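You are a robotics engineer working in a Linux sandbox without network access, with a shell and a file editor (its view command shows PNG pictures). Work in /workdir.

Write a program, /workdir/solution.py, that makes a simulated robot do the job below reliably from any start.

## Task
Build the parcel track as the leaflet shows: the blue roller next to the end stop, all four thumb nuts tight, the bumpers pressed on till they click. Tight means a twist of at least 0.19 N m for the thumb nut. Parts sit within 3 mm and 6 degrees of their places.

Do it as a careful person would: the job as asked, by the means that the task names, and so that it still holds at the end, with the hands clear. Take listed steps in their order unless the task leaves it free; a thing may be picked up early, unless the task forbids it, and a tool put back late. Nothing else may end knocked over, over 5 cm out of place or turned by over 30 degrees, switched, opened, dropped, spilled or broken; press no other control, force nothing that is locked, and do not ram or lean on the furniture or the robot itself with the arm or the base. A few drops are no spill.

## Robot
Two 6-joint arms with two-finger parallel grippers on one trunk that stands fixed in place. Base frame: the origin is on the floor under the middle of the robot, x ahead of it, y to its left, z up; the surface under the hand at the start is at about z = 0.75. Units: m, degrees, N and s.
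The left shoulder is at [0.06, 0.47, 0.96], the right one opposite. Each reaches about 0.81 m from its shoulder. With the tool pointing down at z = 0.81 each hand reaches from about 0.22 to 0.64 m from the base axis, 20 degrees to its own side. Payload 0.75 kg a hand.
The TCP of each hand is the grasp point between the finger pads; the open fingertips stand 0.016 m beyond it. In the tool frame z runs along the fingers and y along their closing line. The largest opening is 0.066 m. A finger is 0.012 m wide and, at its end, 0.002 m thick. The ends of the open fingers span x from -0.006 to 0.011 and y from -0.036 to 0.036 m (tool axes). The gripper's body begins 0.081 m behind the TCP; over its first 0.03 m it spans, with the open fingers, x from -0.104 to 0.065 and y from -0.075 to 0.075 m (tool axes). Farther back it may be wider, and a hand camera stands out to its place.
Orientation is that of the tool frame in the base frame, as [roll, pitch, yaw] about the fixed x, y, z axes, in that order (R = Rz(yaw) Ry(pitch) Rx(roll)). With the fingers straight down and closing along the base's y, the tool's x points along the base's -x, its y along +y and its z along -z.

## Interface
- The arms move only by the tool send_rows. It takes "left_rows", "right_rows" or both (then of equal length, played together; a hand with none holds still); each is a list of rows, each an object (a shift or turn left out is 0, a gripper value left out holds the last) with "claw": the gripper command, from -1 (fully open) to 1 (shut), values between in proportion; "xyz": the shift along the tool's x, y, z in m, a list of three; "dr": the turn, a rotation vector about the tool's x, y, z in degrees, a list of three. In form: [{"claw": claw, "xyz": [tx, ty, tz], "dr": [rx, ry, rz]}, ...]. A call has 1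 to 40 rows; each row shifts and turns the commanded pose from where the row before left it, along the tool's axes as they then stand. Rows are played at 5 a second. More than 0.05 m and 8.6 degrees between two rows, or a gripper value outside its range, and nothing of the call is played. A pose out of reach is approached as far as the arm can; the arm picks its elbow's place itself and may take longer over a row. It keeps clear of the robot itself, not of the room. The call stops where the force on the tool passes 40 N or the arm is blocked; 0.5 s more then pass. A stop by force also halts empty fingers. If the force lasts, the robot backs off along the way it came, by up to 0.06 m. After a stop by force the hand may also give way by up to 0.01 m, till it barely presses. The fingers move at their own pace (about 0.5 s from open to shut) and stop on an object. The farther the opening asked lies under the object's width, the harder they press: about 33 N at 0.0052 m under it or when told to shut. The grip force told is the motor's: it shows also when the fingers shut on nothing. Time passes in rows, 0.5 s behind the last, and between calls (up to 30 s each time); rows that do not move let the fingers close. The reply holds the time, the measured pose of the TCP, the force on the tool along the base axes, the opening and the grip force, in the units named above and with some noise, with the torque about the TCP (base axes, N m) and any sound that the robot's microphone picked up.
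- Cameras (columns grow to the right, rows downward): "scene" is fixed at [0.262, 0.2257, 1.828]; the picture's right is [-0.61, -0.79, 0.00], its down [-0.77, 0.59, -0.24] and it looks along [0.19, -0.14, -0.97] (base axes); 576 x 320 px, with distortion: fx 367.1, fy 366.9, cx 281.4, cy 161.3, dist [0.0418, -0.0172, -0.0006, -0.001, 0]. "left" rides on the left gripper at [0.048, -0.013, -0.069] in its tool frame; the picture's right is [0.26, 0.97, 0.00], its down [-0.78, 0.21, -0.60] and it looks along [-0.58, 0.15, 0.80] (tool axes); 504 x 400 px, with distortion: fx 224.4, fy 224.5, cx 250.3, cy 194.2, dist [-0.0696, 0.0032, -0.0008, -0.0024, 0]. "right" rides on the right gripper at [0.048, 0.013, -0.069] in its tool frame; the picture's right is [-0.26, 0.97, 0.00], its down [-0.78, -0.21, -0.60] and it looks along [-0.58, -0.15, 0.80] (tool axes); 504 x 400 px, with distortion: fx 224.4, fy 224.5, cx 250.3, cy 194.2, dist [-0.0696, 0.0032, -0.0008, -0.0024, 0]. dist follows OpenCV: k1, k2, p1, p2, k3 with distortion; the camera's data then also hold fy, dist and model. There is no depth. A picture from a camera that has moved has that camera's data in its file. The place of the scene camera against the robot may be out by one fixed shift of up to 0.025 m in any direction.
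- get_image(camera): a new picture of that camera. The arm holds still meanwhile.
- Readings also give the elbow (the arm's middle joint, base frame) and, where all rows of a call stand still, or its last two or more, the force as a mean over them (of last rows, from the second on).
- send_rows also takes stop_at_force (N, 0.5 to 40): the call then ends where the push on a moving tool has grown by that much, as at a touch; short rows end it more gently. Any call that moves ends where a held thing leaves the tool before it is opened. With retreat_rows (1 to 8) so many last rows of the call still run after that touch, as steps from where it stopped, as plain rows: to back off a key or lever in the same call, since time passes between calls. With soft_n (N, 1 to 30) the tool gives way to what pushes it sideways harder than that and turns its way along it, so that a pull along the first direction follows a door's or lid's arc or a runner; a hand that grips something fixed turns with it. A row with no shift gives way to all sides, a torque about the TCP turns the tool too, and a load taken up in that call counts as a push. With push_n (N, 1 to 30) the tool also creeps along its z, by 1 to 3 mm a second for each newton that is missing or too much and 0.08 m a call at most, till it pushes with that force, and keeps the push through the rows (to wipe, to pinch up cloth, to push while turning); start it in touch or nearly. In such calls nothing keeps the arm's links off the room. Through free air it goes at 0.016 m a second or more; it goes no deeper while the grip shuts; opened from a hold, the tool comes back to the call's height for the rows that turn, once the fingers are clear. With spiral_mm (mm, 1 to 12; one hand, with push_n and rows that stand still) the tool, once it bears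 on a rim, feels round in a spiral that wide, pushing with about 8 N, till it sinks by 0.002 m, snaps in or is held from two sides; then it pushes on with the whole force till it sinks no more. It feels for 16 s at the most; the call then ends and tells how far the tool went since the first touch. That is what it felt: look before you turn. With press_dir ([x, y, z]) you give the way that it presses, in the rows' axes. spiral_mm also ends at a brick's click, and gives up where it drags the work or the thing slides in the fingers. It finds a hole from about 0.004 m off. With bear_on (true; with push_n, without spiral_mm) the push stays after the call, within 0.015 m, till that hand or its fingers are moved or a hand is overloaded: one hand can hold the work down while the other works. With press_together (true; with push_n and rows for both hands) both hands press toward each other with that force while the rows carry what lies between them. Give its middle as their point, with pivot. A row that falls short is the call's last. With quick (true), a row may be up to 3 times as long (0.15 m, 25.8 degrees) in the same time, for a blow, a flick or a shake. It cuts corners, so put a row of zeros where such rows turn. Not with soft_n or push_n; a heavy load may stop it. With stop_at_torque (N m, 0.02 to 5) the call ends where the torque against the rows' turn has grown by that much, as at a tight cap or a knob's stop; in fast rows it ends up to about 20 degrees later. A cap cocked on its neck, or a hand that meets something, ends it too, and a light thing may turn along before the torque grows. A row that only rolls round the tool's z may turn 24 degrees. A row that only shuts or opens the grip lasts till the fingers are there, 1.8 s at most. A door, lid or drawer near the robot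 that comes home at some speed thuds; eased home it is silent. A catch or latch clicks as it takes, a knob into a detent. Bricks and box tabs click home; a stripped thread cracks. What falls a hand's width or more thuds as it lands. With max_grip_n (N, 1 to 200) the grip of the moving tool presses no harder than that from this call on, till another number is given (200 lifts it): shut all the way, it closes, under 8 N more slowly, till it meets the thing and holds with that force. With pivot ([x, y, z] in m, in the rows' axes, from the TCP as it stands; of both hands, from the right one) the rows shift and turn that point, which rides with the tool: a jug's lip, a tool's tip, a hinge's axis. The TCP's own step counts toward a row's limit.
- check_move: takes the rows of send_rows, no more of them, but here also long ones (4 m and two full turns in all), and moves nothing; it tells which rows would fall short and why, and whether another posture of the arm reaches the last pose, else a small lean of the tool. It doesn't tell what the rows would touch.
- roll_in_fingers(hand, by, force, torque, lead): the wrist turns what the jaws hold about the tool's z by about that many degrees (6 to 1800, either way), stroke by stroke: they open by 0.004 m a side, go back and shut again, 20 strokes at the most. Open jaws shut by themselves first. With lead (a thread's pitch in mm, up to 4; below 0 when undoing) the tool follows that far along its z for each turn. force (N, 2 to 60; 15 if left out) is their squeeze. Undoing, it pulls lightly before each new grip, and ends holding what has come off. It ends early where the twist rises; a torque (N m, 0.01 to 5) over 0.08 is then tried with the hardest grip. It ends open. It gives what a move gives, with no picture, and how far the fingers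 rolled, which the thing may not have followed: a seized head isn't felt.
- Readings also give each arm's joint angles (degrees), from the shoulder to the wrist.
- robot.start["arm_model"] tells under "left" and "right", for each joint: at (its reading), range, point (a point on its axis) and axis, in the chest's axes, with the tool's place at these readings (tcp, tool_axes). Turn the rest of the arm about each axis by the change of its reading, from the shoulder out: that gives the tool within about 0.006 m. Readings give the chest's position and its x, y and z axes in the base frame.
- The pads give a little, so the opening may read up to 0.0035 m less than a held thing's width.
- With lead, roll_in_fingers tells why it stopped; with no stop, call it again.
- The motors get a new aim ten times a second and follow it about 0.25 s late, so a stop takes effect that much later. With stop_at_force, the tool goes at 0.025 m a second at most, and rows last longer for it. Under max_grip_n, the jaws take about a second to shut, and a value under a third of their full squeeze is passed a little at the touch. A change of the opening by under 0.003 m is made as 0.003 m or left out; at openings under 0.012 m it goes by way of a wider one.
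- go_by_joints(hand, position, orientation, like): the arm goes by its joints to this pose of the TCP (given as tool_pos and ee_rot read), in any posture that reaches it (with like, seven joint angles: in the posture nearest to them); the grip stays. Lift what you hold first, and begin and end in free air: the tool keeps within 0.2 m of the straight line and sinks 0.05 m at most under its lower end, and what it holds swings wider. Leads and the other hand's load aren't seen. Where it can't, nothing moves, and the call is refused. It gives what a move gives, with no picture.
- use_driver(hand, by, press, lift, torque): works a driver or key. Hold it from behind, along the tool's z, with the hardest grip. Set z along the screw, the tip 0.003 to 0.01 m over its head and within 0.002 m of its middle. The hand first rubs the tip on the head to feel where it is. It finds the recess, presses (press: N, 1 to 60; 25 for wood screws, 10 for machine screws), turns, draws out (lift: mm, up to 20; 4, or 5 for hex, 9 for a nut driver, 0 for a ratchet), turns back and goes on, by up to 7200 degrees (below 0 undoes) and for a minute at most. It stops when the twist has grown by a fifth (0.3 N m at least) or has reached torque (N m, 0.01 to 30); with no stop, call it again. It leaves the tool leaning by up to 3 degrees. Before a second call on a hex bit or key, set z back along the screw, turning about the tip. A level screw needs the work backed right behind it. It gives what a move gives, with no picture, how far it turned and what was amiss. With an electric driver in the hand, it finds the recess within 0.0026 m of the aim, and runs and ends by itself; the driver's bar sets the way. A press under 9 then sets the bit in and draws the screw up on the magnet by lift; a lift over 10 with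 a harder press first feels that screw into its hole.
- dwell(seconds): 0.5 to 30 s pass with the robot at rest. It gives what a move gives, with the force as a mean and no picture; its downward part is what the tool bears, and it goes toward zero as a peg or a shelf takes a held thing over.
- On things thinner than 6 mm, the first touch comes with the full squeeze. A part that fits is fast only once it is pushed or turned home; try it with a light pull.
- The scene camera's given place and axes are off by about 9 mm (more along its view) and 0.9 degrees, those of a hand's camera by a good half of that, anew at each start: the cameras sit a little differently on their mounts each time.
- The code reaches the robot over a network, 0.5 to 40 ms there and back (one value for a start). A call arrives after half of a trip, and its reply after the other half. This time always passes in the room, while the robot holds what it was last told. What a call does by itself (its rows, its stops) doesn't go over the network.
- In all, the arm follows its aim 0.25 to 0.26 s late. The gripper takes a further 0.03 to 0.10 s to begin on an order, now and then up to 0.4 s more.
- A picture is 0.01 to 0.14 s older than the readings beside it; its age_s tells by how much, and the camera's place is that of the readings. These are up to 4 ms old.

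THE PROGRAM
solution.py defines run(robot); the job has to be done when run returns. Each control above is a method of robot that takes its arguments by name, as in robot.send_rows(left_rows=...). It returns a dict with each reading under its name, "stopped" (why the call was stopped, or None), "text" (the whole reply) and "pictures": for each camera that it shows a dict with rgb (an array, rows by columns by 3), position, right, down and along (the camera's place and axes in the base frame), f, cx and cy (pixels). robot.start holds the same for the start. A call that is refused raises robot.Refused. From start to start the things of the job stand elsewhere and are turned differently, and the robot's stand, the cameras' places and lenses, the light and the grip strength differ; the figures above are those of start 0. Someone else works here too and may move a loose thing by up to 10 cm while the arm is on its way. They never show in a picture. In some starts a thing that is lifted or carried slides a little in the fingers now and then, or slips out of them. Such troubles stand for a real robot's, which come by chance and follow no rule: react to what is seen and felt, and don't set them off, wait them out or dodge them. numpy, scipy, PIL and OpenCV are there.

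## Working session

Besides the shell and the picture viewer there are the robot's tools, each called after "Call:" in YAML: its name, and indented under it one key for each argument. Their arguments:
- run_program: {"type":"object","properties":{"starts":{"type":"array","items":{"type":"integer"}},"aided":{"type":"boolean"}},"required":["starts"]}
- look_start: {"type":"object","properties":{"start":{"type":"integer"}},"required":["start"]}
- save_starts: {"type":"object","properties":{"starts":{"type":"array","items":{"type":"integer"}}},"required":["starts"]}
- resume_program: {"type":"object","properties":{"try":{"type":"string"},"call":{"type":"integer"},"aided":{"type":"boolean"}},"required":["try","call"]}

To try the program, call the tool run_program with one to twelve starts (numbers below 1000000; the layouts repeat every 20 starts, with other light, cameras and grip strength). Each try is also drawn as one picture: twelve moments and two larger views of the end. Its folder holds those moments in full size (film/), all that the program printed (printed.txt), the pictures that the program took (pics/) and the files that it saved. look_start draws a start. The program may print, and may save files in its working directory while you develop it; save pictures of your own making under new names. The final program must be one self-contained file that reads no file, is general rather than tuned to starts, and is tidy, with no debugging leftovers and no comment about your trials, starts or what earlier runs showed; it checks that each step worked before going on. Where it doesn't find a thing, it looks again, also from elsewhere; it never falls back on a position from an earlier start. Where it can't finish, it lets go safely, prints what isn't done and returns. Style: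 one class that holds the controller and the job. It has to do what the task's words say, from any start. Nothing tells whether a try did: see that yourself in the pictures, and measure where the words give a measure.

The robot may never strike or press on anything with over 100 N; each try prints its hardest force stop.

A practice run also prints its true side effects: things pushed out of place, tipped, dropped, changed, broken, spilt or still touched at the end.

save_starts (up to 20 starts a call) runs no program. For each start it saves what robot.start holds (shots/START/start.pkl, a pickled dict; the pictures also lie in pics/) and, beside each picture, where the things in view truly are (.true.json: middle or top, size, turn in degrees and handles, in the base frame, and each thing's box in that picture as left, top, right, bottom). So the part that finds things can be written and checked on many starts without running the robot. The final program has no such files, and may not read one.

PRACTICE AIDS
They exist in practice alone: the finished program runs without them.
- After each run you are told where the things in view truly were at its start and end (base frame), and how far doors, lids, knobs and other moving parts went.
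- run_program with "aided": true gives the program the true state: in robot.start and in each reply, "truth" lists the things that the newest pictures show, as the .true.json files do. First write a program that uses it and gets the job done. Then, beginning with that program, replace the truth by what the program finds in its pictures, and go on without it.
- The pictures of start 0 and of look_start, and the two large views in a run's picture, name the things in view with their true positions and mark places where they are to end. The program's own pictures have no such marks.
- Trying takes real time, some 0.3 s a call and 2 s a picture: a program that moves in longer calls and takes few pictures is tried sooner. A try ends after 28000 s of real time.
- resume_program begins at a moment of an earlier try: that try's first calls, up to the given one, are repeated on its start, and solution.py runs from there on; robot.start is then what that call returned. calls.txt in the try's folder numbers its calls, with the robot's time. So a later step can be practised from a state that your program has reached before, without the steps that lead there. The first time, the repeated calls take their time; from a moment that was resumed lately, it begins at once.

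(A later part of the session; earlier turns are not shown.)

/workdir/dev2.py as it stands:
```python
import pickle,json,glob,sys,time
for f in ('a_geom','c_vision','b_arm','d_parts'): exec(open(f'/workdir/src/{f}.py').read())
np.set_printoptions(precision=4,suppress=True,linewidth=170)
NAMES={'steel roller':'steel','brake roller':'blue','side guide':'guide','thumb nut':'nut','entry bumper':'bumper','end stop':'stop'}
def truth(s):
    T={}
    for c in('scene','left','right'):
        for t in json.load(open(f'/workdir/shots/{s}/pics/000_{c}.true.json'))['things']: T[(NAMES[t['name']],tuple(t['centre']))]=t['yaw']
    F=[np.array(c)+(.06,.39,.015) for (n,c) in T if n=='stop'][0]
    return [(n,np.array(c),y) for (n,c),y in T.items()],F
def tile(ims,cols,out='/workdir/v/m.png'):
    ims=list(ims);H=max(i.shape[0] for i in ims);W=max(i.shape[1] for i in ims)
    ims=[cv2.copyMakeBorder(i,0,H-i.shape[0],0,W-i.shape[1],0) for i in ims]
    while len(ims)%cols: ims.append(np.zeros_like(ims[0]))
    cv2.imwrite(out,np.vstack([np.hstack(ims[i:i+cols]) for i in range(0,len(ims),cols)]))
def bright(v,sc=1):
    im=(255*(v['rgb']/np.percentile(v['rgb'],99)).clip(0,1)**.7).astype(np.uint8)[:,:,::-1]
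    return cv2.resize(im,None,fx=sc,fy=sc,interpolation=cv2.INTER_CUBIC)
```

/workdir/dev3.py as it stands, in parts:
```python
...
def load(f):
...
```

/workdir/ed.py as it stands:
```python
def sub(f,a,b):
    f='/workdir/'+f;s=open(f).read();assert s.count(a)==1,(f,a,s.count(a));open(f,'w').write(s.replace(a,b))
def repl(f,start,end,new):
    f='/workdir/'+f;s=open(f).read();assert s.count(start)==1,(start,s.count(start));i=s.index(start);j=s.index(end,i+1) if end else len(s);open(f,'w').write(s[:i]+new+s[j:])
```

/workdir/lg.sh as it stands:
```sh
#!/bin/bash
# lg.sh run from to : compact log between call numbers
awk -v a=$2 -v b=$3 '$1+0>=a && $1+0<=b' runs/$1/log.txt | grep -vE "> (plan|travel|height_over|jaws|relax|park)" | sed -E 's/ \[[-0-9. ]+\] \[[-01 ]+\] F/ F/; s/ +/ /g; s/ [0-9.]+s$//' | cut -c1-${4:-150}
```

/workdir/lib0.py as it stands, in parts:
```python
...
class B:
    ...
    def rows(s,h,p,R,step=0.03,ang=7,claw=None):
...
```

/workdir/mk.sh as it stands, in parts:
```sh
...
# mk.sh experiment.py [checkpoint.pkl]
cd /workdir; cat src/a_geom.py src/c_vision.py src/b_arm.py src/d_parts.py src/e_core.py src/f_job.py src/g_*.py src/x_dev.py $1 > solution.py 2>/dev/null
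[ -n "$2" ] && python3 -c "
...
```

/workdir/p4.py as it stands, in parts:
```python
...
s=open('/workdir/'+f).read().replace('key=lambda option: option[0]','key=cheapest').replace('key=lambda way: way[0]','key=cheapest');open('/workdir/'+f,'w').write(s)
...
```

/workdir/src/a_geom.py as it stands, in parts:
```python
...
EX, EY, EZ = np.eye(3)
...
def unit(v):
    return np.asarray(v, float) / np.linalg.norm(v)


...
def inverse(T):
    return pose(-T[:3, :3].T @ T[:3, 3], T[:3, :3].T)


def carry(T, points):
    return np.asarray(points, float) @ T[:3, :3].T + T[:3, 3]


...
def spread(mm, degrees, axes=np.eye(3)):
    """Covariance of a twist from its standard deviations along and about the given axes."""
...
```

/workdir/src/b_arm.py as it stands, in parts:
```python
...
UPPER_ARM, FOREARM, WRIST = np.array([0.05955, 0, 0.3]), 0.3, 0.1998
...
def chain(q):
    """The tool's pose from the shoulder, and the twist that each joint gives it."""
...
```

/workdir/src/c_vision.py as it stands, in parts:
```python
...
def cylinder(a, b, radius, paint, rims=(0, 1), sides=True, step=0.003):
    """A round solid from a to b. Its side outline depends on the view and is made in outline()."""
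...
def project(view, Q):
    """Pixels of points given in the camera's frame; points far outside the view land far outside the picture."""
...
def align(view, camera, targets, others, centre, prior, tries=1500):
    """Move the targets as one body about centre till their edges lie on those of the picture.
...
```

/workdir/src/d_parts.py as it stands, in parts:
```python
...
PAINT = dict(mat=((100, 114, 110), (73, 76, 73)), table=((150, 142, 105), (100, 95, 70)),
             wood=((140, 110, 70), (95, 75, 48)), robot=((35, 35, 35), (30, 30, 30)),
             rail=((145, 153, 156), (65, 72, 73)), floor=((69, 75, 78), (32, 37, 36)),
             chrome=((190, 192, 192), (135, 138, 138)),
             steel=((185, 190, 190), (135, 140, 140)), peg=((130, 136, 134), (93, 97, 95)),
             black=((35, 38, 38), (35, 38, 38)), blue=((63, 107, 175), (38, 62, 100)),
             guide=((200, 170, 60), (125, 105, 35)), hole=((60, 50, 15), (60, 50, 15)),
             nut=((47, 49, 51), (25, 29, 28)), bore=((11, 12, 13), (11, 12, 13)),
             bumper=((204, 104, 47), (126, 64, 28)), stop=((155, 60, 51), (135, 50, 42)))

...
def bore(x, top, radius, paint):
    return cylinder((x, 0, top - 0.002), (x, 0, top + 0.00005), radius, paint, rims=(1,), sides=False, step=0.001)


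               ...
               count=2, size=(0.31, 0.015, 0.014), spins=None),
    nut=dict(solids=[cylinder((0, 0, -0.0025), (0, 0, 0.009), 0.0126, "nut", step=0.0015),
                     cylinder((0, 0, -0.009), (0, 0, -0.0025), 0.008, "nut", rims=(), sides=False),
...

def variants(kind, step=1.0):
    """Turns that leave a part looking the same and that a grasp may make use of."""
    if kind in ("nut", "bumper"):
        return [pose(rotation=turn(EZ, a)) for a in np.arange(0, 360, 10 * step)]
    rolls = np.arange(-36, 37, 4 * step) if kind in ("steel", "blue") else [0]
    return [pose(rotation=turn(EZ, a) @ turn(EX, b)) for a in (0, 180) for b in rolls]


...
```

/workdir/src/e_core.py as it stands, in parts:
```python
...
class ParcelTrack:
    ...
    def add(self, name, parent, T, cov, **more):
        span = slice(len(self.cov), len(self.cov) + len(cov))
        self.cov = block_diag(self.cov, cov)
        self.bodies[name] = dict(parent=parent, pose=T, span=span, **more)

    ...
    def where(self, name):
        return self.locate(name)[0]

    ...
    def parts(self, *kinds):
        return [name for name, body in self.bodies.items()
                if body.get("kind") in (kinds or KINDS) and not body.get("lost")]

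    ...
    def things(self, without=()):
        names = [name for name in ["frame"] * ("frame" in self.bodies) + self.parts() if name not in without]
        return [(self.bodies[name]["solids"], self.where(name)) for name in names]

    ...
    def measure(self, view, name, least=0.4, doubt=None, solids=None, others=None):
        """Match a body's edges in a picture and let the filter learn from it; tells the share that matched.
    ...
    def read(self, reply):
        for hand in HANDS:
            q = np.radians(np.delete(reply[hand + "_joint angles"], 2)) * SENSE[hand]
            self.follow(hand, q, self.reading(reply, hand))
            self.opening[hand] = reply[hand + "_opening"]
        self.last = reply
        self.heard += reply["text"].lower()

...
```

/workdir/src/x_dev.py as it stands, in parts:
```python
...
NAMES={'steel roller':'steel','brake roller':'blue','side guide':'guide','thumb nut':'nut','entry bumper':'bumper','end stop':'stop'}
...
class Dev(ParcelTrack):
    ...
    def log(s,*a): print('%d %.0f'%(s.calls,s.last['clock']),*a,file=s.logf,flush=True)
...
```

```bash
cd /workdir && ./lg.sh 019_start20 665 692 130 | grep -v "drive"; echo; grep -E " v[0-9]+ l (steel|nut|bumper|blue) " runs/019_start20/log.txt | awk '{printf "%s %s%s %s | ", $3,$5,$6,$7; for(i=10;i<=NF;i++) if($i=="far"){for(j=i+2;j<NF;j++) printf "%s ",$j}; print ""}' | sed -n '1,200p' | awk 'NR%3==0' | cut -c1-60 | paste - - | column -t -s$'\t' | head -20; tail -4 runs/019_start20/log.txt | cut -c1-250
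```

```text
665 1248 DONE nut 3 {'centre': [0.485, -0.054, 0.827], 'yaw': 14.0, 'tilt': 0, 'foot_top_z': [0.818, 0.836]}
665 1248 CHECKPOINT 12
665 1248 STEP 13 nut [0.076 0.115 0.023] 0
665 1248 > fit_nut nut 2
665 1248 > spanner nut 2
665 1248 spanner left lean 35.0 [-0.0031 0. 0.0122] (np.float64(1.4513265723147182), np.float64(-330.0), np.float64(-445.0))
665 1248 > take left nut 2
665 1248 plan 0.1 grasp [ 2. 0. 12.] tool z [ 0. 0. -1.] q [24. 46. 73. -0. 61. 3.]
665 1248 > pick right nut 2
667 1254 v107 r frame ok 0.47 18 [0.5 -0.3 -0.3|-0.1 -0.1 0.0] far 0.4
667 1254 v107 r nut 2 ok 0.87 83 [0.6 0.6 -0.2|0.0 -0.1 0.1] far 0.8 [0.6 0.6 0. ]
667 1254 > grip right nut 2
670 1259 op 0.0245 33.0 F [0.3, 0.6, 5.2] [-0.09, 0.08, 0.0] at [ 0.5342 -0.2601 0.7788]
671 1261 > set_down right nut 2
673 1266 v108 r frame ok 0.56 141 [-0.7 0.0 0.6|0.1 0.0 0.1] far 0.9
673 1266 v108 r nut 2 ok 0.64 65 [0.3 0.4 -1.3|-0.8 0.3 -0.0] far 1.3 [ 1.9 0. -1.9]
674 1269 > release right nut 2
675 1270 op 0.0245 33.5 F [-3.3, -5.3, -1.0] [0.21, -0.09, -0.02] at [ 0.3881 -0.0951 0.7794]
676 1272 op 0.0365 0.0 F [-2.4, -1.9, -0.4] [0.18, -0.11, -0.03] at [ 0.3879 -0.0954 0.7789]
678 1274 v109 r frame ok 0.57 172 [0.4 0.4 0.2|0.1 -0.1 0.1] far 1.1
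678 1274 v109 r nut 2 ok 0.77 77 [-0.2 -0.6 -1.2|-0.4 -0.1 -0.0] far 0.9 [ 0.9 0.4 -1. ]
679 1281 > pick left nut 2
681 1289 v110 l frame ok 0.57 86 [2.5 0.3 0.8|0.1 -0.2 -0.1] far 1.7
681 1289 v110 l nut 2 ok 0.77 84 [-1.2 0.2 0.6|-0.2 -0.3 0.0] far 1.7 [ 0.9 0.3 -0.7]
681 1289 > grip left nut 2
686 1296 op 0.0247 33.0 F [1.6, -4.8, 6.1] [0.28, 0.16, 0.14] at [ 0.3854 -0.0963 0.7786]
687 1298 > start_nut left nut 2
687 1298 > line_up left nut 2 0.0095
689 1304 v111 l frame ok 0.69 89 [-1.4 0.3 -0.3|0.3 0.2 0.0] far 1.2
689 1304 v111 l nut 2 ok 0.68 57 [4.4 2.9 -0.8|-0.6 0.3 -0.0] far 1.3 SHIFTED [ 5.8 3.8 -1.2]
691 1306 v112 l frame ok 0.76 90 [0.1 0.2 -0.0|-0.0 0.0 0.1] far 0.7
691 1306 v112 l nut 2 ok 0.64 54 [0.0 0.1 -0.0|0.1 0.0 0.0] far 0.3 [ 5.4 3.3 -1.3]


1239 2313 left offset [ 0.14 -0.36  0.09 -0.28 -0.25 -2.4   0.01  0.03  0.03  0.12  0.03  0.08] base [0.5 -0.5 0.1|0.0 0.3 0.0] mount [-10.0 6.8 14.8|0.3 0.1 -0.7]
1239 2313 right offset [-0.07 -0.22  0.41  0.31 -0.52  0.54  0.   -0.   -0.    0.01  0.01  0.  ] base [0.7 -0.6 -0.0|-0.1 -0.0 -0.0] mount [2.3 3.1 0.7|-0.4 -0.1 -0.0]
1239 2313 frame [561.3 61.9 804.2|0.0 0.0 0.5]bash: column: command not found
```

```bash
cd /workdir && cat dev3.py
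```

```text
# rebuild the controller state of a dumped picture, offline
import pickle,json,glob,sys,time,os
src=''.join(open(f'/workdir/src/{f}.py').read() for f in ('a_geom','c_vision','b_arm','d_parts','e_core','f_job'))
for f in sorted(glob.glob('/workdir/src/g_*.py')): src+=open(f).read()
exec(src)
from dev2 import tile,bright,NAMES
np.set_printoptions(precision=4,suppress=True,linewidth=170)
def mmdeg(d): return '[%s|%s]'%(' '.join('%.1f'%(x*1e3) for x in d[:3]),' '.join('%.1f'%np.degrees(x) for x in d[3:]))
def load(f):
    d=pickle.load(open(f,'rb'));s=ParcelTrack.__new__(ParcelTrack)
    s.__dict__.update(d['state']);s.cov=d['cov'].astype(float);s.bodies=d['bodies'];s.bench=bench_solids();s.truth=d['truth']
    for k,b in s.bodies.items():
        if k=='frame': b['solids']=frame_solids()
        elif 'kind' in b: b['solids']=KINDS[b['kind']]['solids']
    class R:
        def get_image(_,camera): return dict(pictures={camera:d['raw']})
    s.robot=R();v=s.picture(d['eye']);return s,v
def overlay(v,fit,im=None,sc=2):
    if im is None: im=bright(v,sc)
    for p,g in zip(fit.get('pixels',[]),fit.get('good',[])): cv2.circle(im,tuple(np.round(((p+.5)*sc-.5)*16).astype(int)),16,(255,255,0) if g else (0,0,255),-1,cv2.LINE_AA,4)
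    return im
def plot(x,ys,title='',W=380,H=230,vl=(),yr=None,cols=((0,0,255),(0,150,0),(255,0,0),(0,0,0),(200,0,200),(0,160,200))):
    im=np.full((H,W,3),255,np.uint8);ys=np.atleast_2d(ys);lo,hi=yr or (np.nanmin(ys),np.nanmax(ys));x=np.asarray(x)
    X=lambda a:(np.asarray(a)-x.min())/np.ptp(x)*(W-1);Y=lambda a:H-5-(a-lo)/(hi-lo+1e-12)*(H-25)
    for a in vl: cv2.line(im,(int(X(a)),0),(int(X(a)),H),(190,190,190))
    for y,c in zip(ys,cols): cv2.polylines(im,[np.round(np.c_[X(x),Y(y)]*16).astype(np.int32)],False,c,1,cv2.LINE_AA,4)
    cv2.putText(im,'%s  y %.3g..%.3g'%(title,lo,hi),(3,13),0,.42,(0,0,0));cv2.rectangle(im,(0,0),(W-1,H-1),(0,0,0));return im
```

```bash
cd /workdir && cat > t41.py <<'E'
from dev3 import *
ims=[]
for f in sys.argv[1:]:
    r,n=f.split(':');s,v=load('runs/%s/v%03d.pkl'%(r,int(n)));h=v['name'].split()[0]
    name=s.held[h] or min(s.parts('nut','bumper'),key=lambda n:np.linalg.norm(s.where(n)[:3,3]-s.where(h)[:3,3]))
    c=project(v,carry(inverse(s.where(v['name'])),s.where(name)[:3,3])).astype(int)
    rgb=v['rgb'];im=(255*(rgb/np.percentile(rgb,97)).clip(0,1)**.5).astype(np.uint8)[:,:,::-1]
    im=cv2.getRectSubPix(im,(120,120),tuple(map(float,c)));ims.append(cv2.resize(im,None,fx=3.5,fy=3.5,interpolation=cv2.INTER_CUBIC)[::-1,::-1])
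tile(ims,3)
E
grep -E "nut [0-9] (ok|NO)" runs/019_start20/log.txt | awk '{print $3,$4,$6,$8,$9}' | paste -sd'|' | cut -c1-1500; python3 t41.py 019_start20:110 019_start20:111 019_start20:115 019_start20:130 019_start20:172 015_start7:40
```

```text
v016 s 1 0.91 29|v016 s 2 0.81 26|v016 s 3 0.83 29|v016 s 4 0.94 32|v082 r 1 0.69 66|v083 r 1 0.56 40|v084 r 1 0.55 42|v096 r 3 0.84 86|v097 r 3 0.73 68|v098 r 3 0.70 67|v107 r 2 0.87 83|v108 r 2 0.64 65|v109 r 2 0.77 77|v110 l 2 0.77 84|v111 l 2 0.68 57|v112 l 2 0.64 54|v113 l 2 0.69 55|v114 l 2 0.70 55|v115 l 2 0.72 57|v116 l 2 0.71 56|v117 l 2 0.69 54|v118 l 2 0.67 51|v119 l 2 0.70 55|v120 l 2 0.69 54|v121 l 2 0.71 55|v122 l 2 0.70 54|v123 l 2 0.76 60|v124 l 2 0.73 56|v125 l 2 0.81 64|v126 l 2 0.80 88|v127 s 2 0.81 30|v127 s 4 0.76 25|v128 l 4 0.78 86|v129 l 4 0.69 59|v130 l 4 0.72 60|v131 l 4 0.71 57|v132 l 4 0.76 61|v133 l 4 0.75 60|v134 l 4 0.73 58|v135 l 4 0.74 60|v136 l 4 0.73 59|v137 l 4 0.75 60|v138 l 4 0.67 53|v149 r 2 0.74 74|v150 r 2 0.59 60|v151 r 2 0.76 77|v152 l 2 0.83 86|v153 l 2 0.57 55|v154 l 2 0.58 59
```

View /workdir/v/m.png

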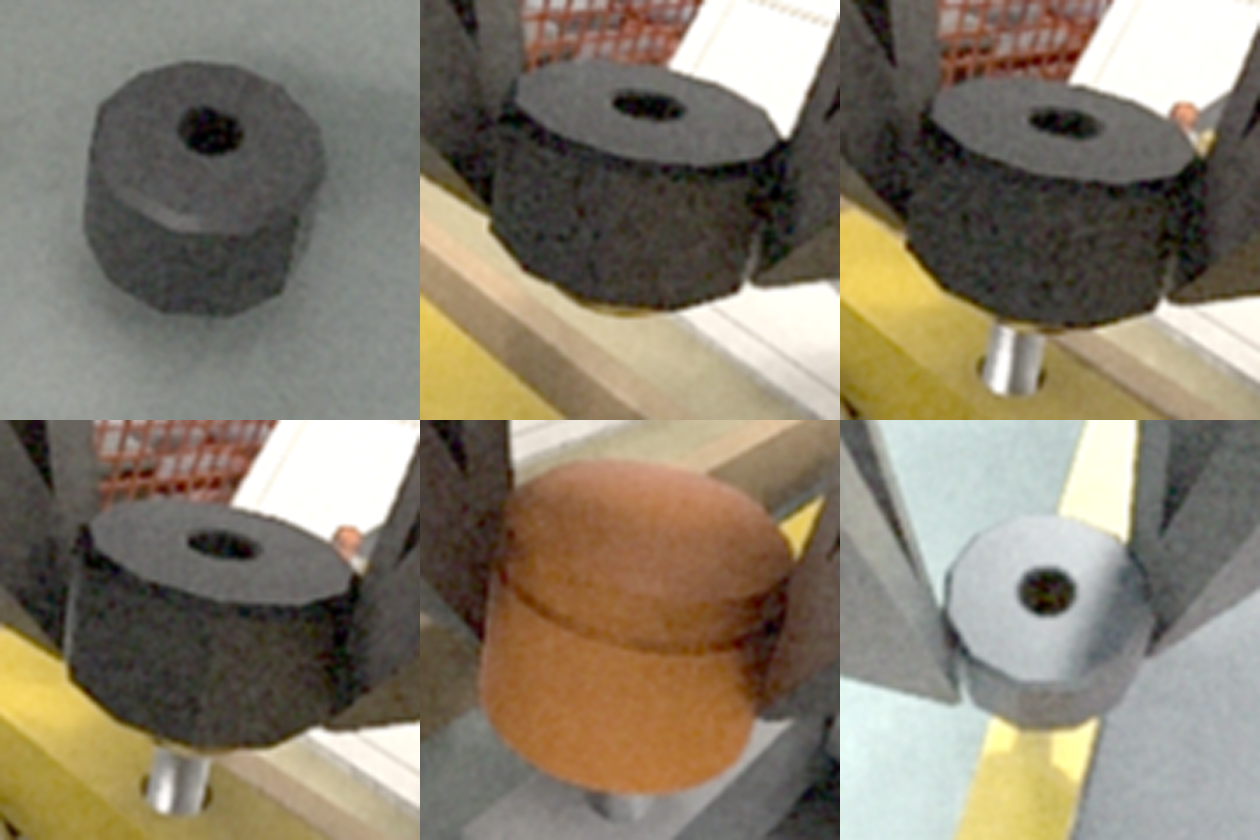

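```bash
cd /workdir && cat > t42.py <<'E'
# fit a lathe profile to silhouettes
from dev3 import *
from scipy.optimize import least_squares
kind=sys.argv[1];V=[]
for f in sys.argv[2:]:
    r,n=f.split(':');s,v=load('runs/%s/v%03d.pkl'%(r,int(n)));h=v['name'].split()[0]
    s.measure(v,'frame')
    name=s.held[h] or min(s.parts(kind),key=lambda n:np.linalg.norm(s.where(n)[:3,3]-s.where(h)[:3,3]))
    V.append((s,v,name))
def lathe(kind,p):
    p=np.array(p)/1000
    if kind=='nut':
        z0,c,cb,rn=p;R=.0126
        return [cylinder((0,0,z0+cb),(0,0,.009-c),R,'blk',step=.001),cylinder((0,0,z0),(0,0,.009),R-c,'blk',step=.001,sides=False),cylinder((0,0,-.009),(0,0,z0),rn,'wood',rims=(0,),step=.001),bore(0,.009,.0032,'bore')]
    R,z1,r1,z2,r2=p
    return [cylinder((0,0,-.011),(0,0,z1),R,'org',step=.001),cylinder((0,0,z1),(0,0,z2),r1,'org',rims=(1,),sides=False,step=.001),cylinder((0,0,z2),(0,0,.011),r2,'org',rims=(1,),sides=False,step=.001)]
PAINT.update(blk=((36,38,40),)*2,org=((170,86,38),)*2)
def score(p,show=False):
    S=lathe(kind,p);tot=0;ims=[]
    for s,v,name in V:
        T=s.where(name);cam=s.where(v['name']);oth=s.things([name])+[(s.bench,s.where('frame'))]+v['grippers']
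        v.pop('blind',None)
        f=align(v,cam,[(S,T)],oth,T[:3,3],spread(3,(1.5,1.5,.01)),tries=400);tot+=f['share']
        if show:
            P=T[:3,3]+f['twist'][:3];t=min([np.array(t['centre']) for t in s.truth if NAMES.get(t['name'])==kind],key=lambda c:np.linalg.norm(c-P))
            e=(P-t)*1e3;d=unit(P-cam[:3,3]);print('%.2f'%f['share'],f['count'],np.round(e,1),'depth err %.1f'%(e@d))
            c=project(v,carry(inverse(cam),P));rgb=v['rgb'];im=(255*(rgb/np.percentile(rgb,97)).clip(0,1)**.5).astype(np.uint8)[:,:,::-1]
            im=cv2.resize(cv2.getRectSubPix(im,(100,100),tuple(map(float,c))),None,fx=3.2,fy=3.2,interpolation=cv2.INTER_CUBIC)
            for q,g in zip(f['pixels'],f['good']): cv2.circle(im,tuple(np.round(((q-c+50)*3.2-.5)*16).astype(int)),18,(255,255,0) if g else (0,0,255),-1,cv2.LINE_AA,4)
            ims.append(im[::-1,::-1])
    if show: tile(ims,4)
    return tot/len(V)
p=[-4.5,1,0.5,5.5] if kind=='nut' else [13,5,12.3,9,10]
best=score(p)
for st in(1,.5):
    for it in range(2):
        for i in range(len(p)):
            for d in(st,-st):
                q=list(p);q[i]+=d*(.3 if kind!='nut' and i==0 else 1)
                if kind=='nut' and min(q[1:])<0: continue
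                try: b=score(q)
                except Exception: continue
                if b>best: best,p=b,q
print(p,best);score(p,True)
E
grep -E "bumper [0-9] (ok|NO)" runs/019_start20/log.txt | awk '{print $3,$4,$6,$8,$9}' | paste -sd'|' | cut -c1-500; time OMP_NUM_THREADS=1 python3 t42.py nut 019_start20:{82,83,96,97,107,110,111,115,130,152,153} 015_start7:40
```

```text
v016 s 1 1.00 30|v016 s 2 1.00 30|v127 s 1 1.00 31|v127 s 2 1.00 29|v163 r 1 0.50 46|v164 r 1 0.39 40|v165 r 1 0.84 77|v166 l 1 0.70 72|v167 l 1 0.41 44|v168 l 1 0.37 40|v169 l 1 0.42 46|v170 l 1 0.45 50|v171 l 1 0.45 43|v172 l 1 0.47 44|v173 l 1 0.48 43
[-3.5, 1, 0.5, 5.5] 0.7493093658244097
0.91 97 [1.2 0.5 0.3] depth err 0.1
0.62 79 [1.5 1.3 1. ] depth err 1.5
0.89 91 [ 0.  -0.   0.2] depth err -0.2
0.73 79 [1.6 0.4 0. ] depth err 0.0
0.91 87 [0.9 0.9 1.2] depth err -0.7
0.92 109 [-0.6  0.6  1. ] depth err -1.3
0.61 73 [ 0.2 -0.8  2.2] depth err -1.3
0.58 71 [0.8 0.4 0.2] depth err 0.7
0.60 76 [-0.2 -2.   1.3] depth err -1.8
0.94 101 [ 0.8 -1.3  1. ] depth err -0.4
0.65 86 [1.1 0.4 0.5] depth err 0.0
0.64 68 [3.9 0.9 1.6] depth err -1.4
real	0m34.920s
user	0m33.966s
sys	0m0.329s
```

View /workdir/v/m.png

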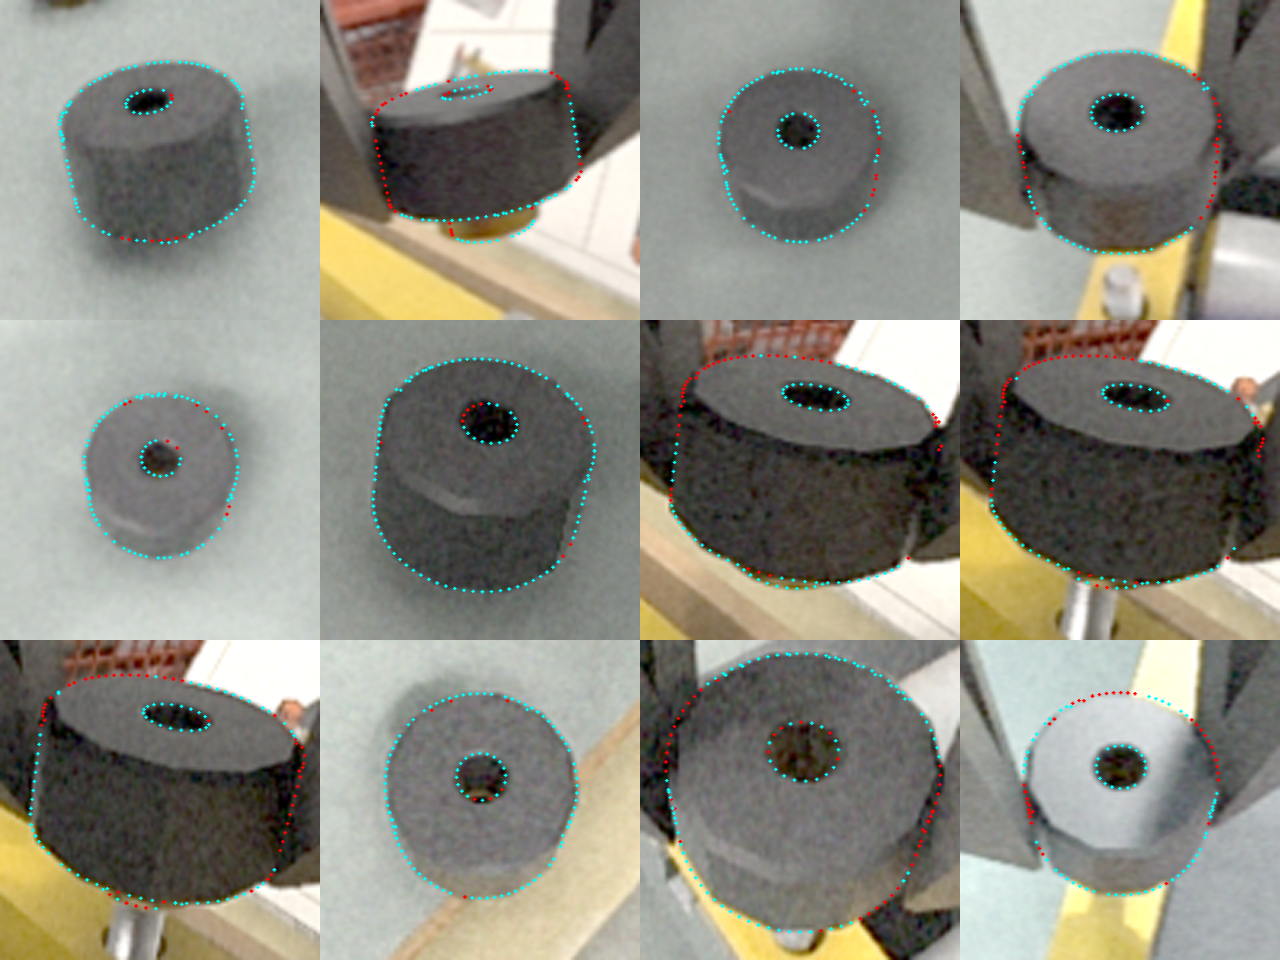

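```bash
cd /workdir && OMP_NUM_THREADS=1 python3 t42.py bumper 019_start20:{163,164,165,166,167,168,170,172}
```

```text
[13.900000000000002, 7, 12.3, 9, 9] 0.8202594841252198
0.99 95 [ 1.5 -0.5  1.7] depth err -0.6
0.87 90 [ 0.5 -0.4  0.9] depth err -0.6
0.99 92 [ 1.  -0.4  1.5] depth err -0.9
0.93 102 [ 1.6 -0.2  2. ] depth err -0.8
0.69 80 [1.5 0.9 1. ] depth err -0.5
0.77 94 [0.7 1.  1.8] depth err -1.4
0.83 90 [1.6 0.7 1.4] depth err -0.6
0.49 61 [ 2.5  0.6 -0.6] depth err 1.2
```

View /workdir/v/m.png

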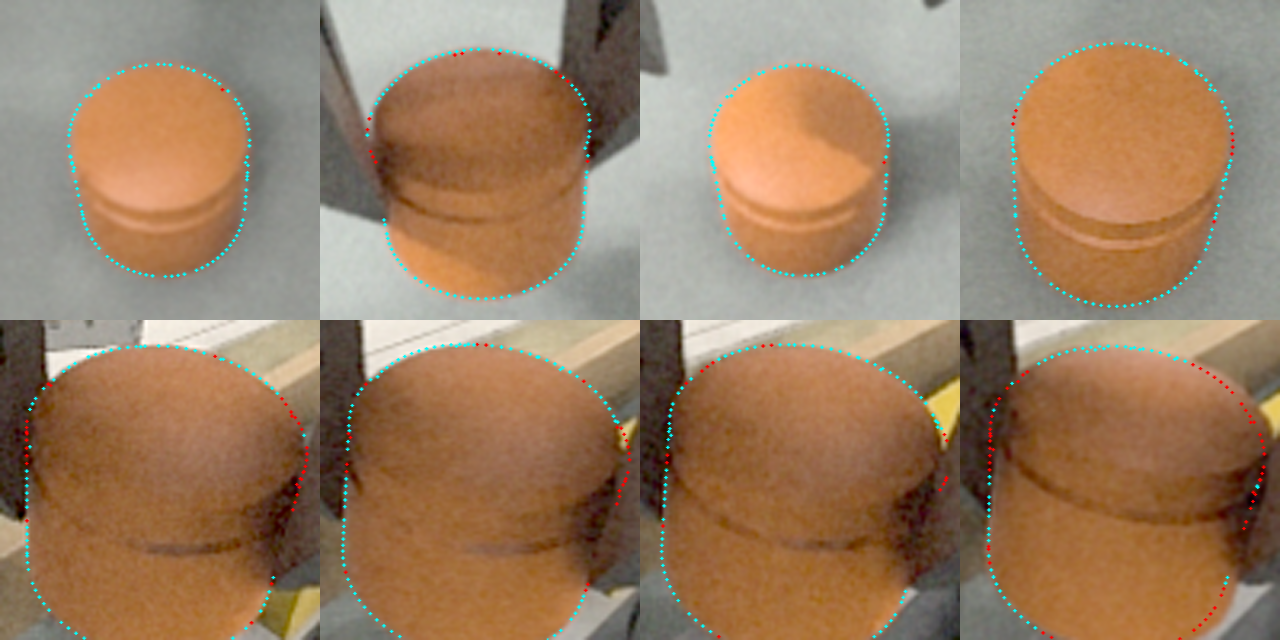

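```bash
cd /workdir && python3 - <<'E'
from ed import *
repl('src/d_parts.py','    nut=dict(solids=[cyl','\n\n\ndef variants','''    nut=dict(solids=[cylinder((0, 0, -0.003), (0, 0, 0.008), 0.0126, "nut", step=0.001),
                     cylinder((0, 0, -0.0035), (0, 0, 0.009), 0.0116, "nut", sides=False, step=0.001),
                     cylinder((0, 0, -0.009), (0, 0, -0.0035), 0.0055, "wood", rims=(0,), step=0.001),
                     bore(0, 0.009, 0.0032, "bore")],
             count=4, size=(0.025, 0.025, 0.018), spins=EZ),
    bumper=dict(solids=[cylinder((0, 0, -0.01), (0, 0, 0.008), 0.0139, "bumper", step=0.001),
                        cylinder((0, 0, -0.011), (0, 0, 0.01), 0.012, "bumper", sides=False, step=0.001),
                        cylinder((0, 0, 0.01), (0, 0, 0.011), 0.008, "bumper", rims=(1,), sides=False, step=0.001)],
                count=2, size=(0.028, 0.028, 0.022), spins=EZ))''')
sub('src/d_parts.py','nut=((47, 49, 51), (25, 29, 28))','nut=((43, 45, 47), (36, 38, 40))')
sub('src/d_parts.py','bumper=((204, 104, 47), (126, 64, 28))','bumper=((194, 99, 45), (165, 84, 38))')
E
./lg.sh 019_start33 203 222 130 | grep -v "drive"; echo; grep -E "misfit" runs/019_start*/log.txt | grep -v ">" | awk '{printf "%s ",$4}'; echo; awk '$1>=253' runs/019_start22/log.txt | grep -E "plan |hand_over|v0" | grep -v ">.*plan" | cut -c1-150
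```

```text
203 392 v055 r frame ok 0.50 141 [0.1 -0.2 -0.0|-0.0 -0.0 -0.0] far 0.6
203 392 v055 r blue 1 ok 0.58 94 [0.2 -0.1 0.1|0.0 -0.1 -0.0] far 0.8 [ 0.8 2.5 -0.5]
203 392 height_over 6.3
204 394 > release right blue 1 frame
205 395 op 0.025 29.0 F [7.4, 7.8, -1.8] [-0.13, 0.12, -0.25] at [ 0.5858 -0.0758 0.8075]
206 396 op 0.0338 0.1 F [-2.9, -2.6, -2.1] [0.22, -0.04, 0.1] at [ 0.5864 -0.076 0.8087]
207 399 > confirm right blue 1
208 399 v056 r frame ok 0.64 172 [0.2 -0.1 -0.1|-0.0 -0.0 0.2] far 1.3
208 399 v056 r blue 1 ok 0.89 126 [-2.2 0.4 0.6|0.0 -1.0 0.1] far 1.8 [-3.4 2.9 0.5]
208 399 > misfit blue 1
208 399 misfit 3.0
208 399 > face right 0.15
210 402 v057 r frame ok 0.62 310 [0.8 0.8 0.7|0.1 -0.2 -0.0] far 0.8
210 402 v057 r blue 1 ok 0.79 135 [1.4 1.5 -1.7|0.0 -0.6 -1.3] far 0.9 SHIFTED [-2.1 4.4 -1.2]
210 402 > misfit blue 1
210 402 misfit 5.1
210 402 > face right 0.15
212 406 v058 r frame ok 0.70 271 [1.1 -1.1 -0.3|-0.1 -0.1 -0.0] far 1.0
212 406 v058 r blue 1 ok 0.86 126 [-1.7 -1.3 2.3|-0.0 0.5 1.3] far 0.9 SHIFTED [-3.7 3.1 1.1]
212 406 > misfit blue 1
212 406 misfit 3.8
212 406 FAIL 7 blue blue 1 does not sit in its place ['fit_long', 'confirm']
212 406 > let_go
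213 408 op 0.0429 0.0 F [2.5, 1.2, -0.8] [-0.1, 0.11, 0.04] at [0.2979 0.5599 0.9499]
214 409 op 0.0528 0.1 F [3.7, 1.3, 0.9] [-0.11, 0.13, 0.02] at [0.2977 0.5601 0.9498]
215 410 op 0.0658 0.1 F [3.3, 3.1, -0.9] [0.06, -0.09, 0.01] at [ 0.5758 -0.0833 0.8659]
216 411 op 0.0658 0.0 F [3.9, 3.9, -0.7] [0.05, -0.07, 0.06] at [ 0.5758 -0.0833 0.8661]
218 420 > survey
219 420 v059 s frame ok 0.59 372 [-0.7 -0.1 1.7|0.1 0.1 0.0] far 1.0
219 420 > spot
219 420 v059 s stop 1 ok 0.92 57 [0.9 1.4 -1.0|0.2 -0.0 0.1] far 0.6 [2.4 0.8 0. ]
219 420 v059 s guide 1 ok 0.87 104 [1.8 0.2 -0.3|0.0 -0.1 0.3] far 0.4 [-0.3 2.9 -0. ]
219 420 v059 s guide 2 ok 0.87 104 [-0.6 2.5 -0.4|0.0 -0.1 1.3] far 0.5 [-1.2 3.2 -0. ]
219 420 v059 s blue 1 NO 0.25 25 [-1.5 2.1 -0.1|0.0 -0.0 0.6] far 0.4 [ -46.4 -286.2 -25. ]
219 420 v059 s bumper 1 ok 1.00 29 [-1.4 2.0 -0.0|0.0 0.0 0.0] far 0.3 [-0.5 3. -0. ]
219 420 v059 s bumper 2 ok 1.00 29 [-0.7 -0.1 0.1|-0.0 0.0 -0.0] far 0.1 [0.2 3. 0. ]
219 420 v059 s nut 1 ok 0.73 22 [-1.5 -0.2 -0.1|0.0 -0.0 -0.0] far 0.2 [ 0.7 1.7 -0. ]
219 420 v059 s nut 2 ok 0.86 25 [0.6 -0.3 -0.0|0.0 -0.0 0.0] far 0.1 [0.1 2. 0. ]
219 420 v059 s nut 3 ok 0.86 26 [0.3 0.0 0.1|-0.0 0.0 0.0] far 0.1 [0.4 0.8 0. ]
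219 420 v059 s nut 4 ok 0.83 30 [0.7 -0.6 0.0|-0.0 0.0 0.0] far 0.1 [0.3 1.7 0. ]
219 420 STEP 7 blue [ 0. -0.138 -0.008] 1
219 420 > fit_long blue 1
219 420 > fetch blue 1
219 420 plan 4.3 grasp [-23. 0. 12.] tool z [ 0.17 0.27 -0.95] q [ 7. 36. 95. 21. 39. -7.]
219 420 plan 1.5 grasp [-26. 0. 9.] tool z [ 0.5 0.12 -0.86] q [ 42. 56. 55. -22. 43. 57.]
219 420 plan 5.1 grasp [-25. 0. 12.] tool z [ 0.34 0.32 -0.88] q [ 6. 33. 105. 40. 25. -24.]
219 420 > pick right blue 1
221 429 v060 r frame ok 0.98 72 [0.7 0.1 1.0|0.1 -0.1 -0.0] far 0.3
221 429 v060 r blue 1 NO 0.18 45 [10.6 14.0 0.0|-0.0 -0.0 0.2] far 2.4 [ -46.4 -286.2 -25. ]
221 429 FAIL 7 blue blue 1 is not where it was ['fit_long', 'fetch', 'pick']
221 429 > let_go
222 430 op 0.0528 0.0 F [2.5, 0.7, 0.1] [-0.04, 0.04, 0.01] at [0.2973 0.56 0.9497]

3.8 3.3 2.0 1.8 5.6 2.0 2.7 2.7 2.1 2.9 0.5 1.5 2.3 1.8 2.8 1.5 1.1 0.9 0.8 3.2 2.8 0.5 2.1 3.2 0.9 8.3 2.2 11.9 2.5 1.9 2.1 1.2 2.6 2.5 0.8 3.0 5.1 3.8 
253 510   v067 r frame ok 0.79 105 [0.3 -0.1 0.3|0.0 -0.1 0.1] far 0.4   0.1s
253 510   v067 r stop 1 ok 0.95 81 [-0.2 -0.0 -0.4|0.1 0.0 0.0] far 0.3  [-4.6 -0.3 -0.4] 0.2s
253 510   plan 3.6 grasp [-46.   0.  13.] tool z [-0.   -0.34 -0.94] q [-44.  60.  47. -19.  59.  47.]
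253 510   plan 7.6 grasp [-65.   6.   6.] tool z [ 0.64  0.34 -0.69] q [ 31.  58.  50.  -5.  23. -59.]
253 510   plan 3.3 grasp [-46.   0.  13.] tool z [ 0.    0.34 -0.94] q [ 37.  46.  77.  22.  46. -63.]
256 524   v068 l frame ok 0.55 157 [-0.5 -0.2 0.0|-0.0 -0.0 0.1] far 0.7   0.2s
256 524   v068 l guide 1 ok 0.94 185 [-0.1 -0.3 0.3|-0.1 -0.1 0.1] far 1.0  [-3.5  1.   0.1] 0.3s
262 533 > hand_over left right guide 1
264 536   v069 l frame ok 0.49 58 [0.8 0.2 0.2|0.0 -0.1 0.1] far 0.5   0.1s
264 536   v069 l guide 1 ok 0.77 90 [0.3 0.2 -0.4|0.0 -0.2 0.5] far 1.3  [-3.8  1.9  0.3] 0.2s
267 545   v070 r frame ok 0.59 127 [0.2 1.0 -0.7|0.0 0.0 -0.1] far 1.4   0.2s
267 545   v070 r guide 1 ok 0.86 168 [-0.4 -2.0 1.1|0.3 -0.8 -0.1] far 2.3  [-3.7  0.9 -0.3] 0.3s
```

```bash
cd /workdir && grep -E "  plan [0-9]" runs/019_start27/log.txt | cut -c1-130 | awk '!s[$0]++' | head -16; cat > t43.py <<'E'
from dev3 import *
import re
L=open('runs/019_start27/log.txt').read()
bad={int(x) for x in re.findall(r"^(\d+) \d+ +TEXT.*robot's body",L,re.M)}
for r in('019_start27','019_start20','019_start22','014_start7'):
  S=pickle.load(open('runs/%s/sends.pkl'%r,'rb'));rows=[]
  for d in S:
    q=d['q'];T=chain(q)[0];w=T[:3,3]-WRIST*T[:3,2]
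    rows.append((np.degrees(q[2]),d['call'],d['hand'][0],r=='019_start27' and d['call'] in bad,np.round(np.degrees(q)),np.round(np.linalg.norm(w),3),np.round(np.degrees(d['aims'][-1]))))
  rows.sort(key=lambda r:-r[0]);print(r)
  seen=set()
  for x in rows:
    k=(x[3],tuple(np.round(x[4]/6)))
    if k not in seen and len(seen)<(9 if r[-2:]=='27' else 3): seen.add(k);print('  ',*x[1:])
E
python3 t43.py; grep -n "misfit [0-9]" runs/019_start*/log.txt -B2 | grep -E "v0|misfit [0-9]" | awk '/v0/{k=$5" "$8" "($0~/SHIFTED/?"S":"")} /misfit/{printf "%s:%s | ",k,$NF}'
```

```text
36 74   plan 0.0 grasp [2. 0. 9.] tool z [-0.  0. -1.] q [-44.  51.  58.   3.  72. -39.]
36 74   plan 0.1 grasp [1. 0. 9.] tool z [ 0.17 -0.   -0.98] q [-50.  53.  55.  11.  66. -48.]
36 74   plan 0.4 grasp [1. 0. 9.] tool z [ 0.17 -0.21 -0.96] q [-50.  54.  54.   2.  57. -46.]
36 74   plan 0.9 grasp [-1.  0.  9.] tool z [ 0.34 -0.26 -0.9 ] q [-55.  56.  52.  12.  49. -58.]
36 74   plan 1.9 grasp [-13.   0.   9.] tool z [ 0.34 -0.38 -0.86] q [-57.  60.  47.   8.  44. -59.]
36 74   plan 3.8 grasp [-25.   0.   9.] tool z [ 0.34 -0.5  -0.8 ] q [-59.  65.  39.   5.  40. -61.]
36 74   plan 2.8 grasp [-13.   0.   9.] tool z [-0.07 -0.34 -0.94] q [-22.  15. 138. -40.  31. 110.]
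59 113   plan 2.2 grasp [-11.   0.   9.] tool z [-0.07 -0.17 -0.98] q [-34.  10. 144. -22.  27.  83.]
97 167   plan 1.5 grasp [-10.   0.   9.] tool z [-0.14  0.   -0.99] q [-49.   9. 144.  -9.  33.  56.]
97 167   plan 7.1 grasp [-41.   0.  11.] tool z [ 0.    0.77 -0.64] q [ 78.  68.  44.  24.  22. -28.]
107 185   plan 0.5 grasp [1. 0. 9.] tool z [-0.   -0.17 -0.98] q [-24.  24. 116. -13.  37.  84.]
129 226   plan 0.9 grasp [2. 0. 9.] tool z [-0.14  0.   -0.99] q [-52.  10. 143.  -9.  33.  53.]
139 244   plan 0.9 grasp [2. 0. 9.] tool z [-0.14  0.   -0.99] q [-52.  10. 143.  -9.  33.  53.]
179 290   plan 0.2 grasp [2. 0. 9.] tool z [ 0.  0. -1.] q [-23.  39.  87.   3.  55.  72.]
204 335   plan 0.7 grasp [2. 0. 9.] tool z [-0.14  0.   -0.99] q [-52.  10. 143.  -9.  33.  53.]
214 353   plan 0.7 grasp [2. 0. 9.] tool z [-0.14  0.   -0.99] q [-53.  10. 143.  -9.  33.  53.]
019_start27
   20 r False [ 77. -13. 156. -90.  20. 117.] 0.185 [ 77. -14. 156. -91.  20. 118.]
   64 l False [-34.  10. 144. -22.  27.  83.] 0.24 [-34.   9. 144. -23.  26.  83.]
   67 l False [-34.   3. 144. -18.  34.  78.] 0.245 [-34.   2. 143. -17.  34.  78.]
   62 l False [-34.   5. 143. -18.  32.  79.] 0.247 [-34.   5. 144. -19.  32.  80.]
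   167 l True [-47.   3. 141.  -6.  42.  48.] 0.258 [-53.  11. 142.  -9.  33.  52.]
   170 l False [-47.   3. 141.  -6.  42.  49.] 0.258 [-48.   4. 141.  -6.  42.  48.]
   225 l True [-47.   3. 140.  -7.  42.  49.] 0.26 [-53.   7. 142.  -7.  38.  51.]
   173 l False [-48.   3. 140.  -6.  42.  50.] 0.26 [-48.   4. 140.  -6.  42.  49.]
   224 l True [-43.   1. 140.  -6.  45.  47.] 0.262 [-53.   7. 142.  -7.  38.  51.]
019_start20
   69 l False [  1.  18. 132. -33.  39. 120.] 0.3 [  0.  18. 132. -33.  39. 120.]
   68 l False [  1.  18. 132. -32.  39. 119.] 0.3 [  0.  18. 132. -33.  39. 120.]
   70 l False [  1.  13. 132. -29.  44. 115.] 0.3 [  0.  11. 131. -29.  45. 115.]
019_start22
   165 r False [-21. -16. 128.   0.  66.  -2.] 0.318 [-21. -16. 128.   0.  66.  -2.]
   24 r False [-21. -15. 128.   1.  66.  -2.] 0.318 [-21. -16. 128.   0.  66.  -2.]
   148 l False [ 21. -15. 128.  -2.  67.  -1.] 0.319 [ 21. -16. 128.  -2.  67.  -1.]
014_start7
   20 r False [ 76. -16. 158. -90.  20. 116.] 0.172 [ 75. -17. 158. -90.  19. 116.]
   31 l False [-73.   4. 135.  80.  18. -94.] 0.287 [-73.   2. 135.  80.  18. -94.]
   24 r False [-20. -15. 128.  -4.  68.   1.] 0.316 [-20. -16. 128.  -4.  68.   1.]
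steel 0.85 :3.8 | steel 0.85 :3.3 | steel 0.73 :2.0 | steel 0.78 :1.8 | steel 0.79 S:5.6 | steel 0.87 S:2.0 | steel 0.77 :2.7 | steel 0.77 :2.7 | steel 0.66 :2.1 | blue 0.83 :2.9 | stop 0.93 :0.5 | guide 0.76 :1.5 | guide 0.96 :2.3 | steel 0.65 :1.8 | steel 0.77 :2.8 | steel 0.83 :1.5 | steel 0.83 :1.1 | steel 0.79 :0.9 | steel 0.76 :0.8 | blue 0.88 :3.2 | blue 0.91 :2.8 | stop 0.95 :0.5 | steel 0.76 :2.1 | steel 0.76 S:3.2 | steel 0.75 :0.9 | steel 0.66 S:8.3 | steel 0.86 S:2.2 | steel 0.78 S:11.9 | steel 0.92 S:2.5 | steel 0.59 :1.9 | steel 0.60 :2.1 | steel 0.59 :1.2 | steel 0.73 :2.6 | steel 0.59 :2.5 | steel 0.63 :0.8 | blue 0.89 :3.0 | blue 0.79 S:5.1 | blue 0.86 S:3.8 | 
```

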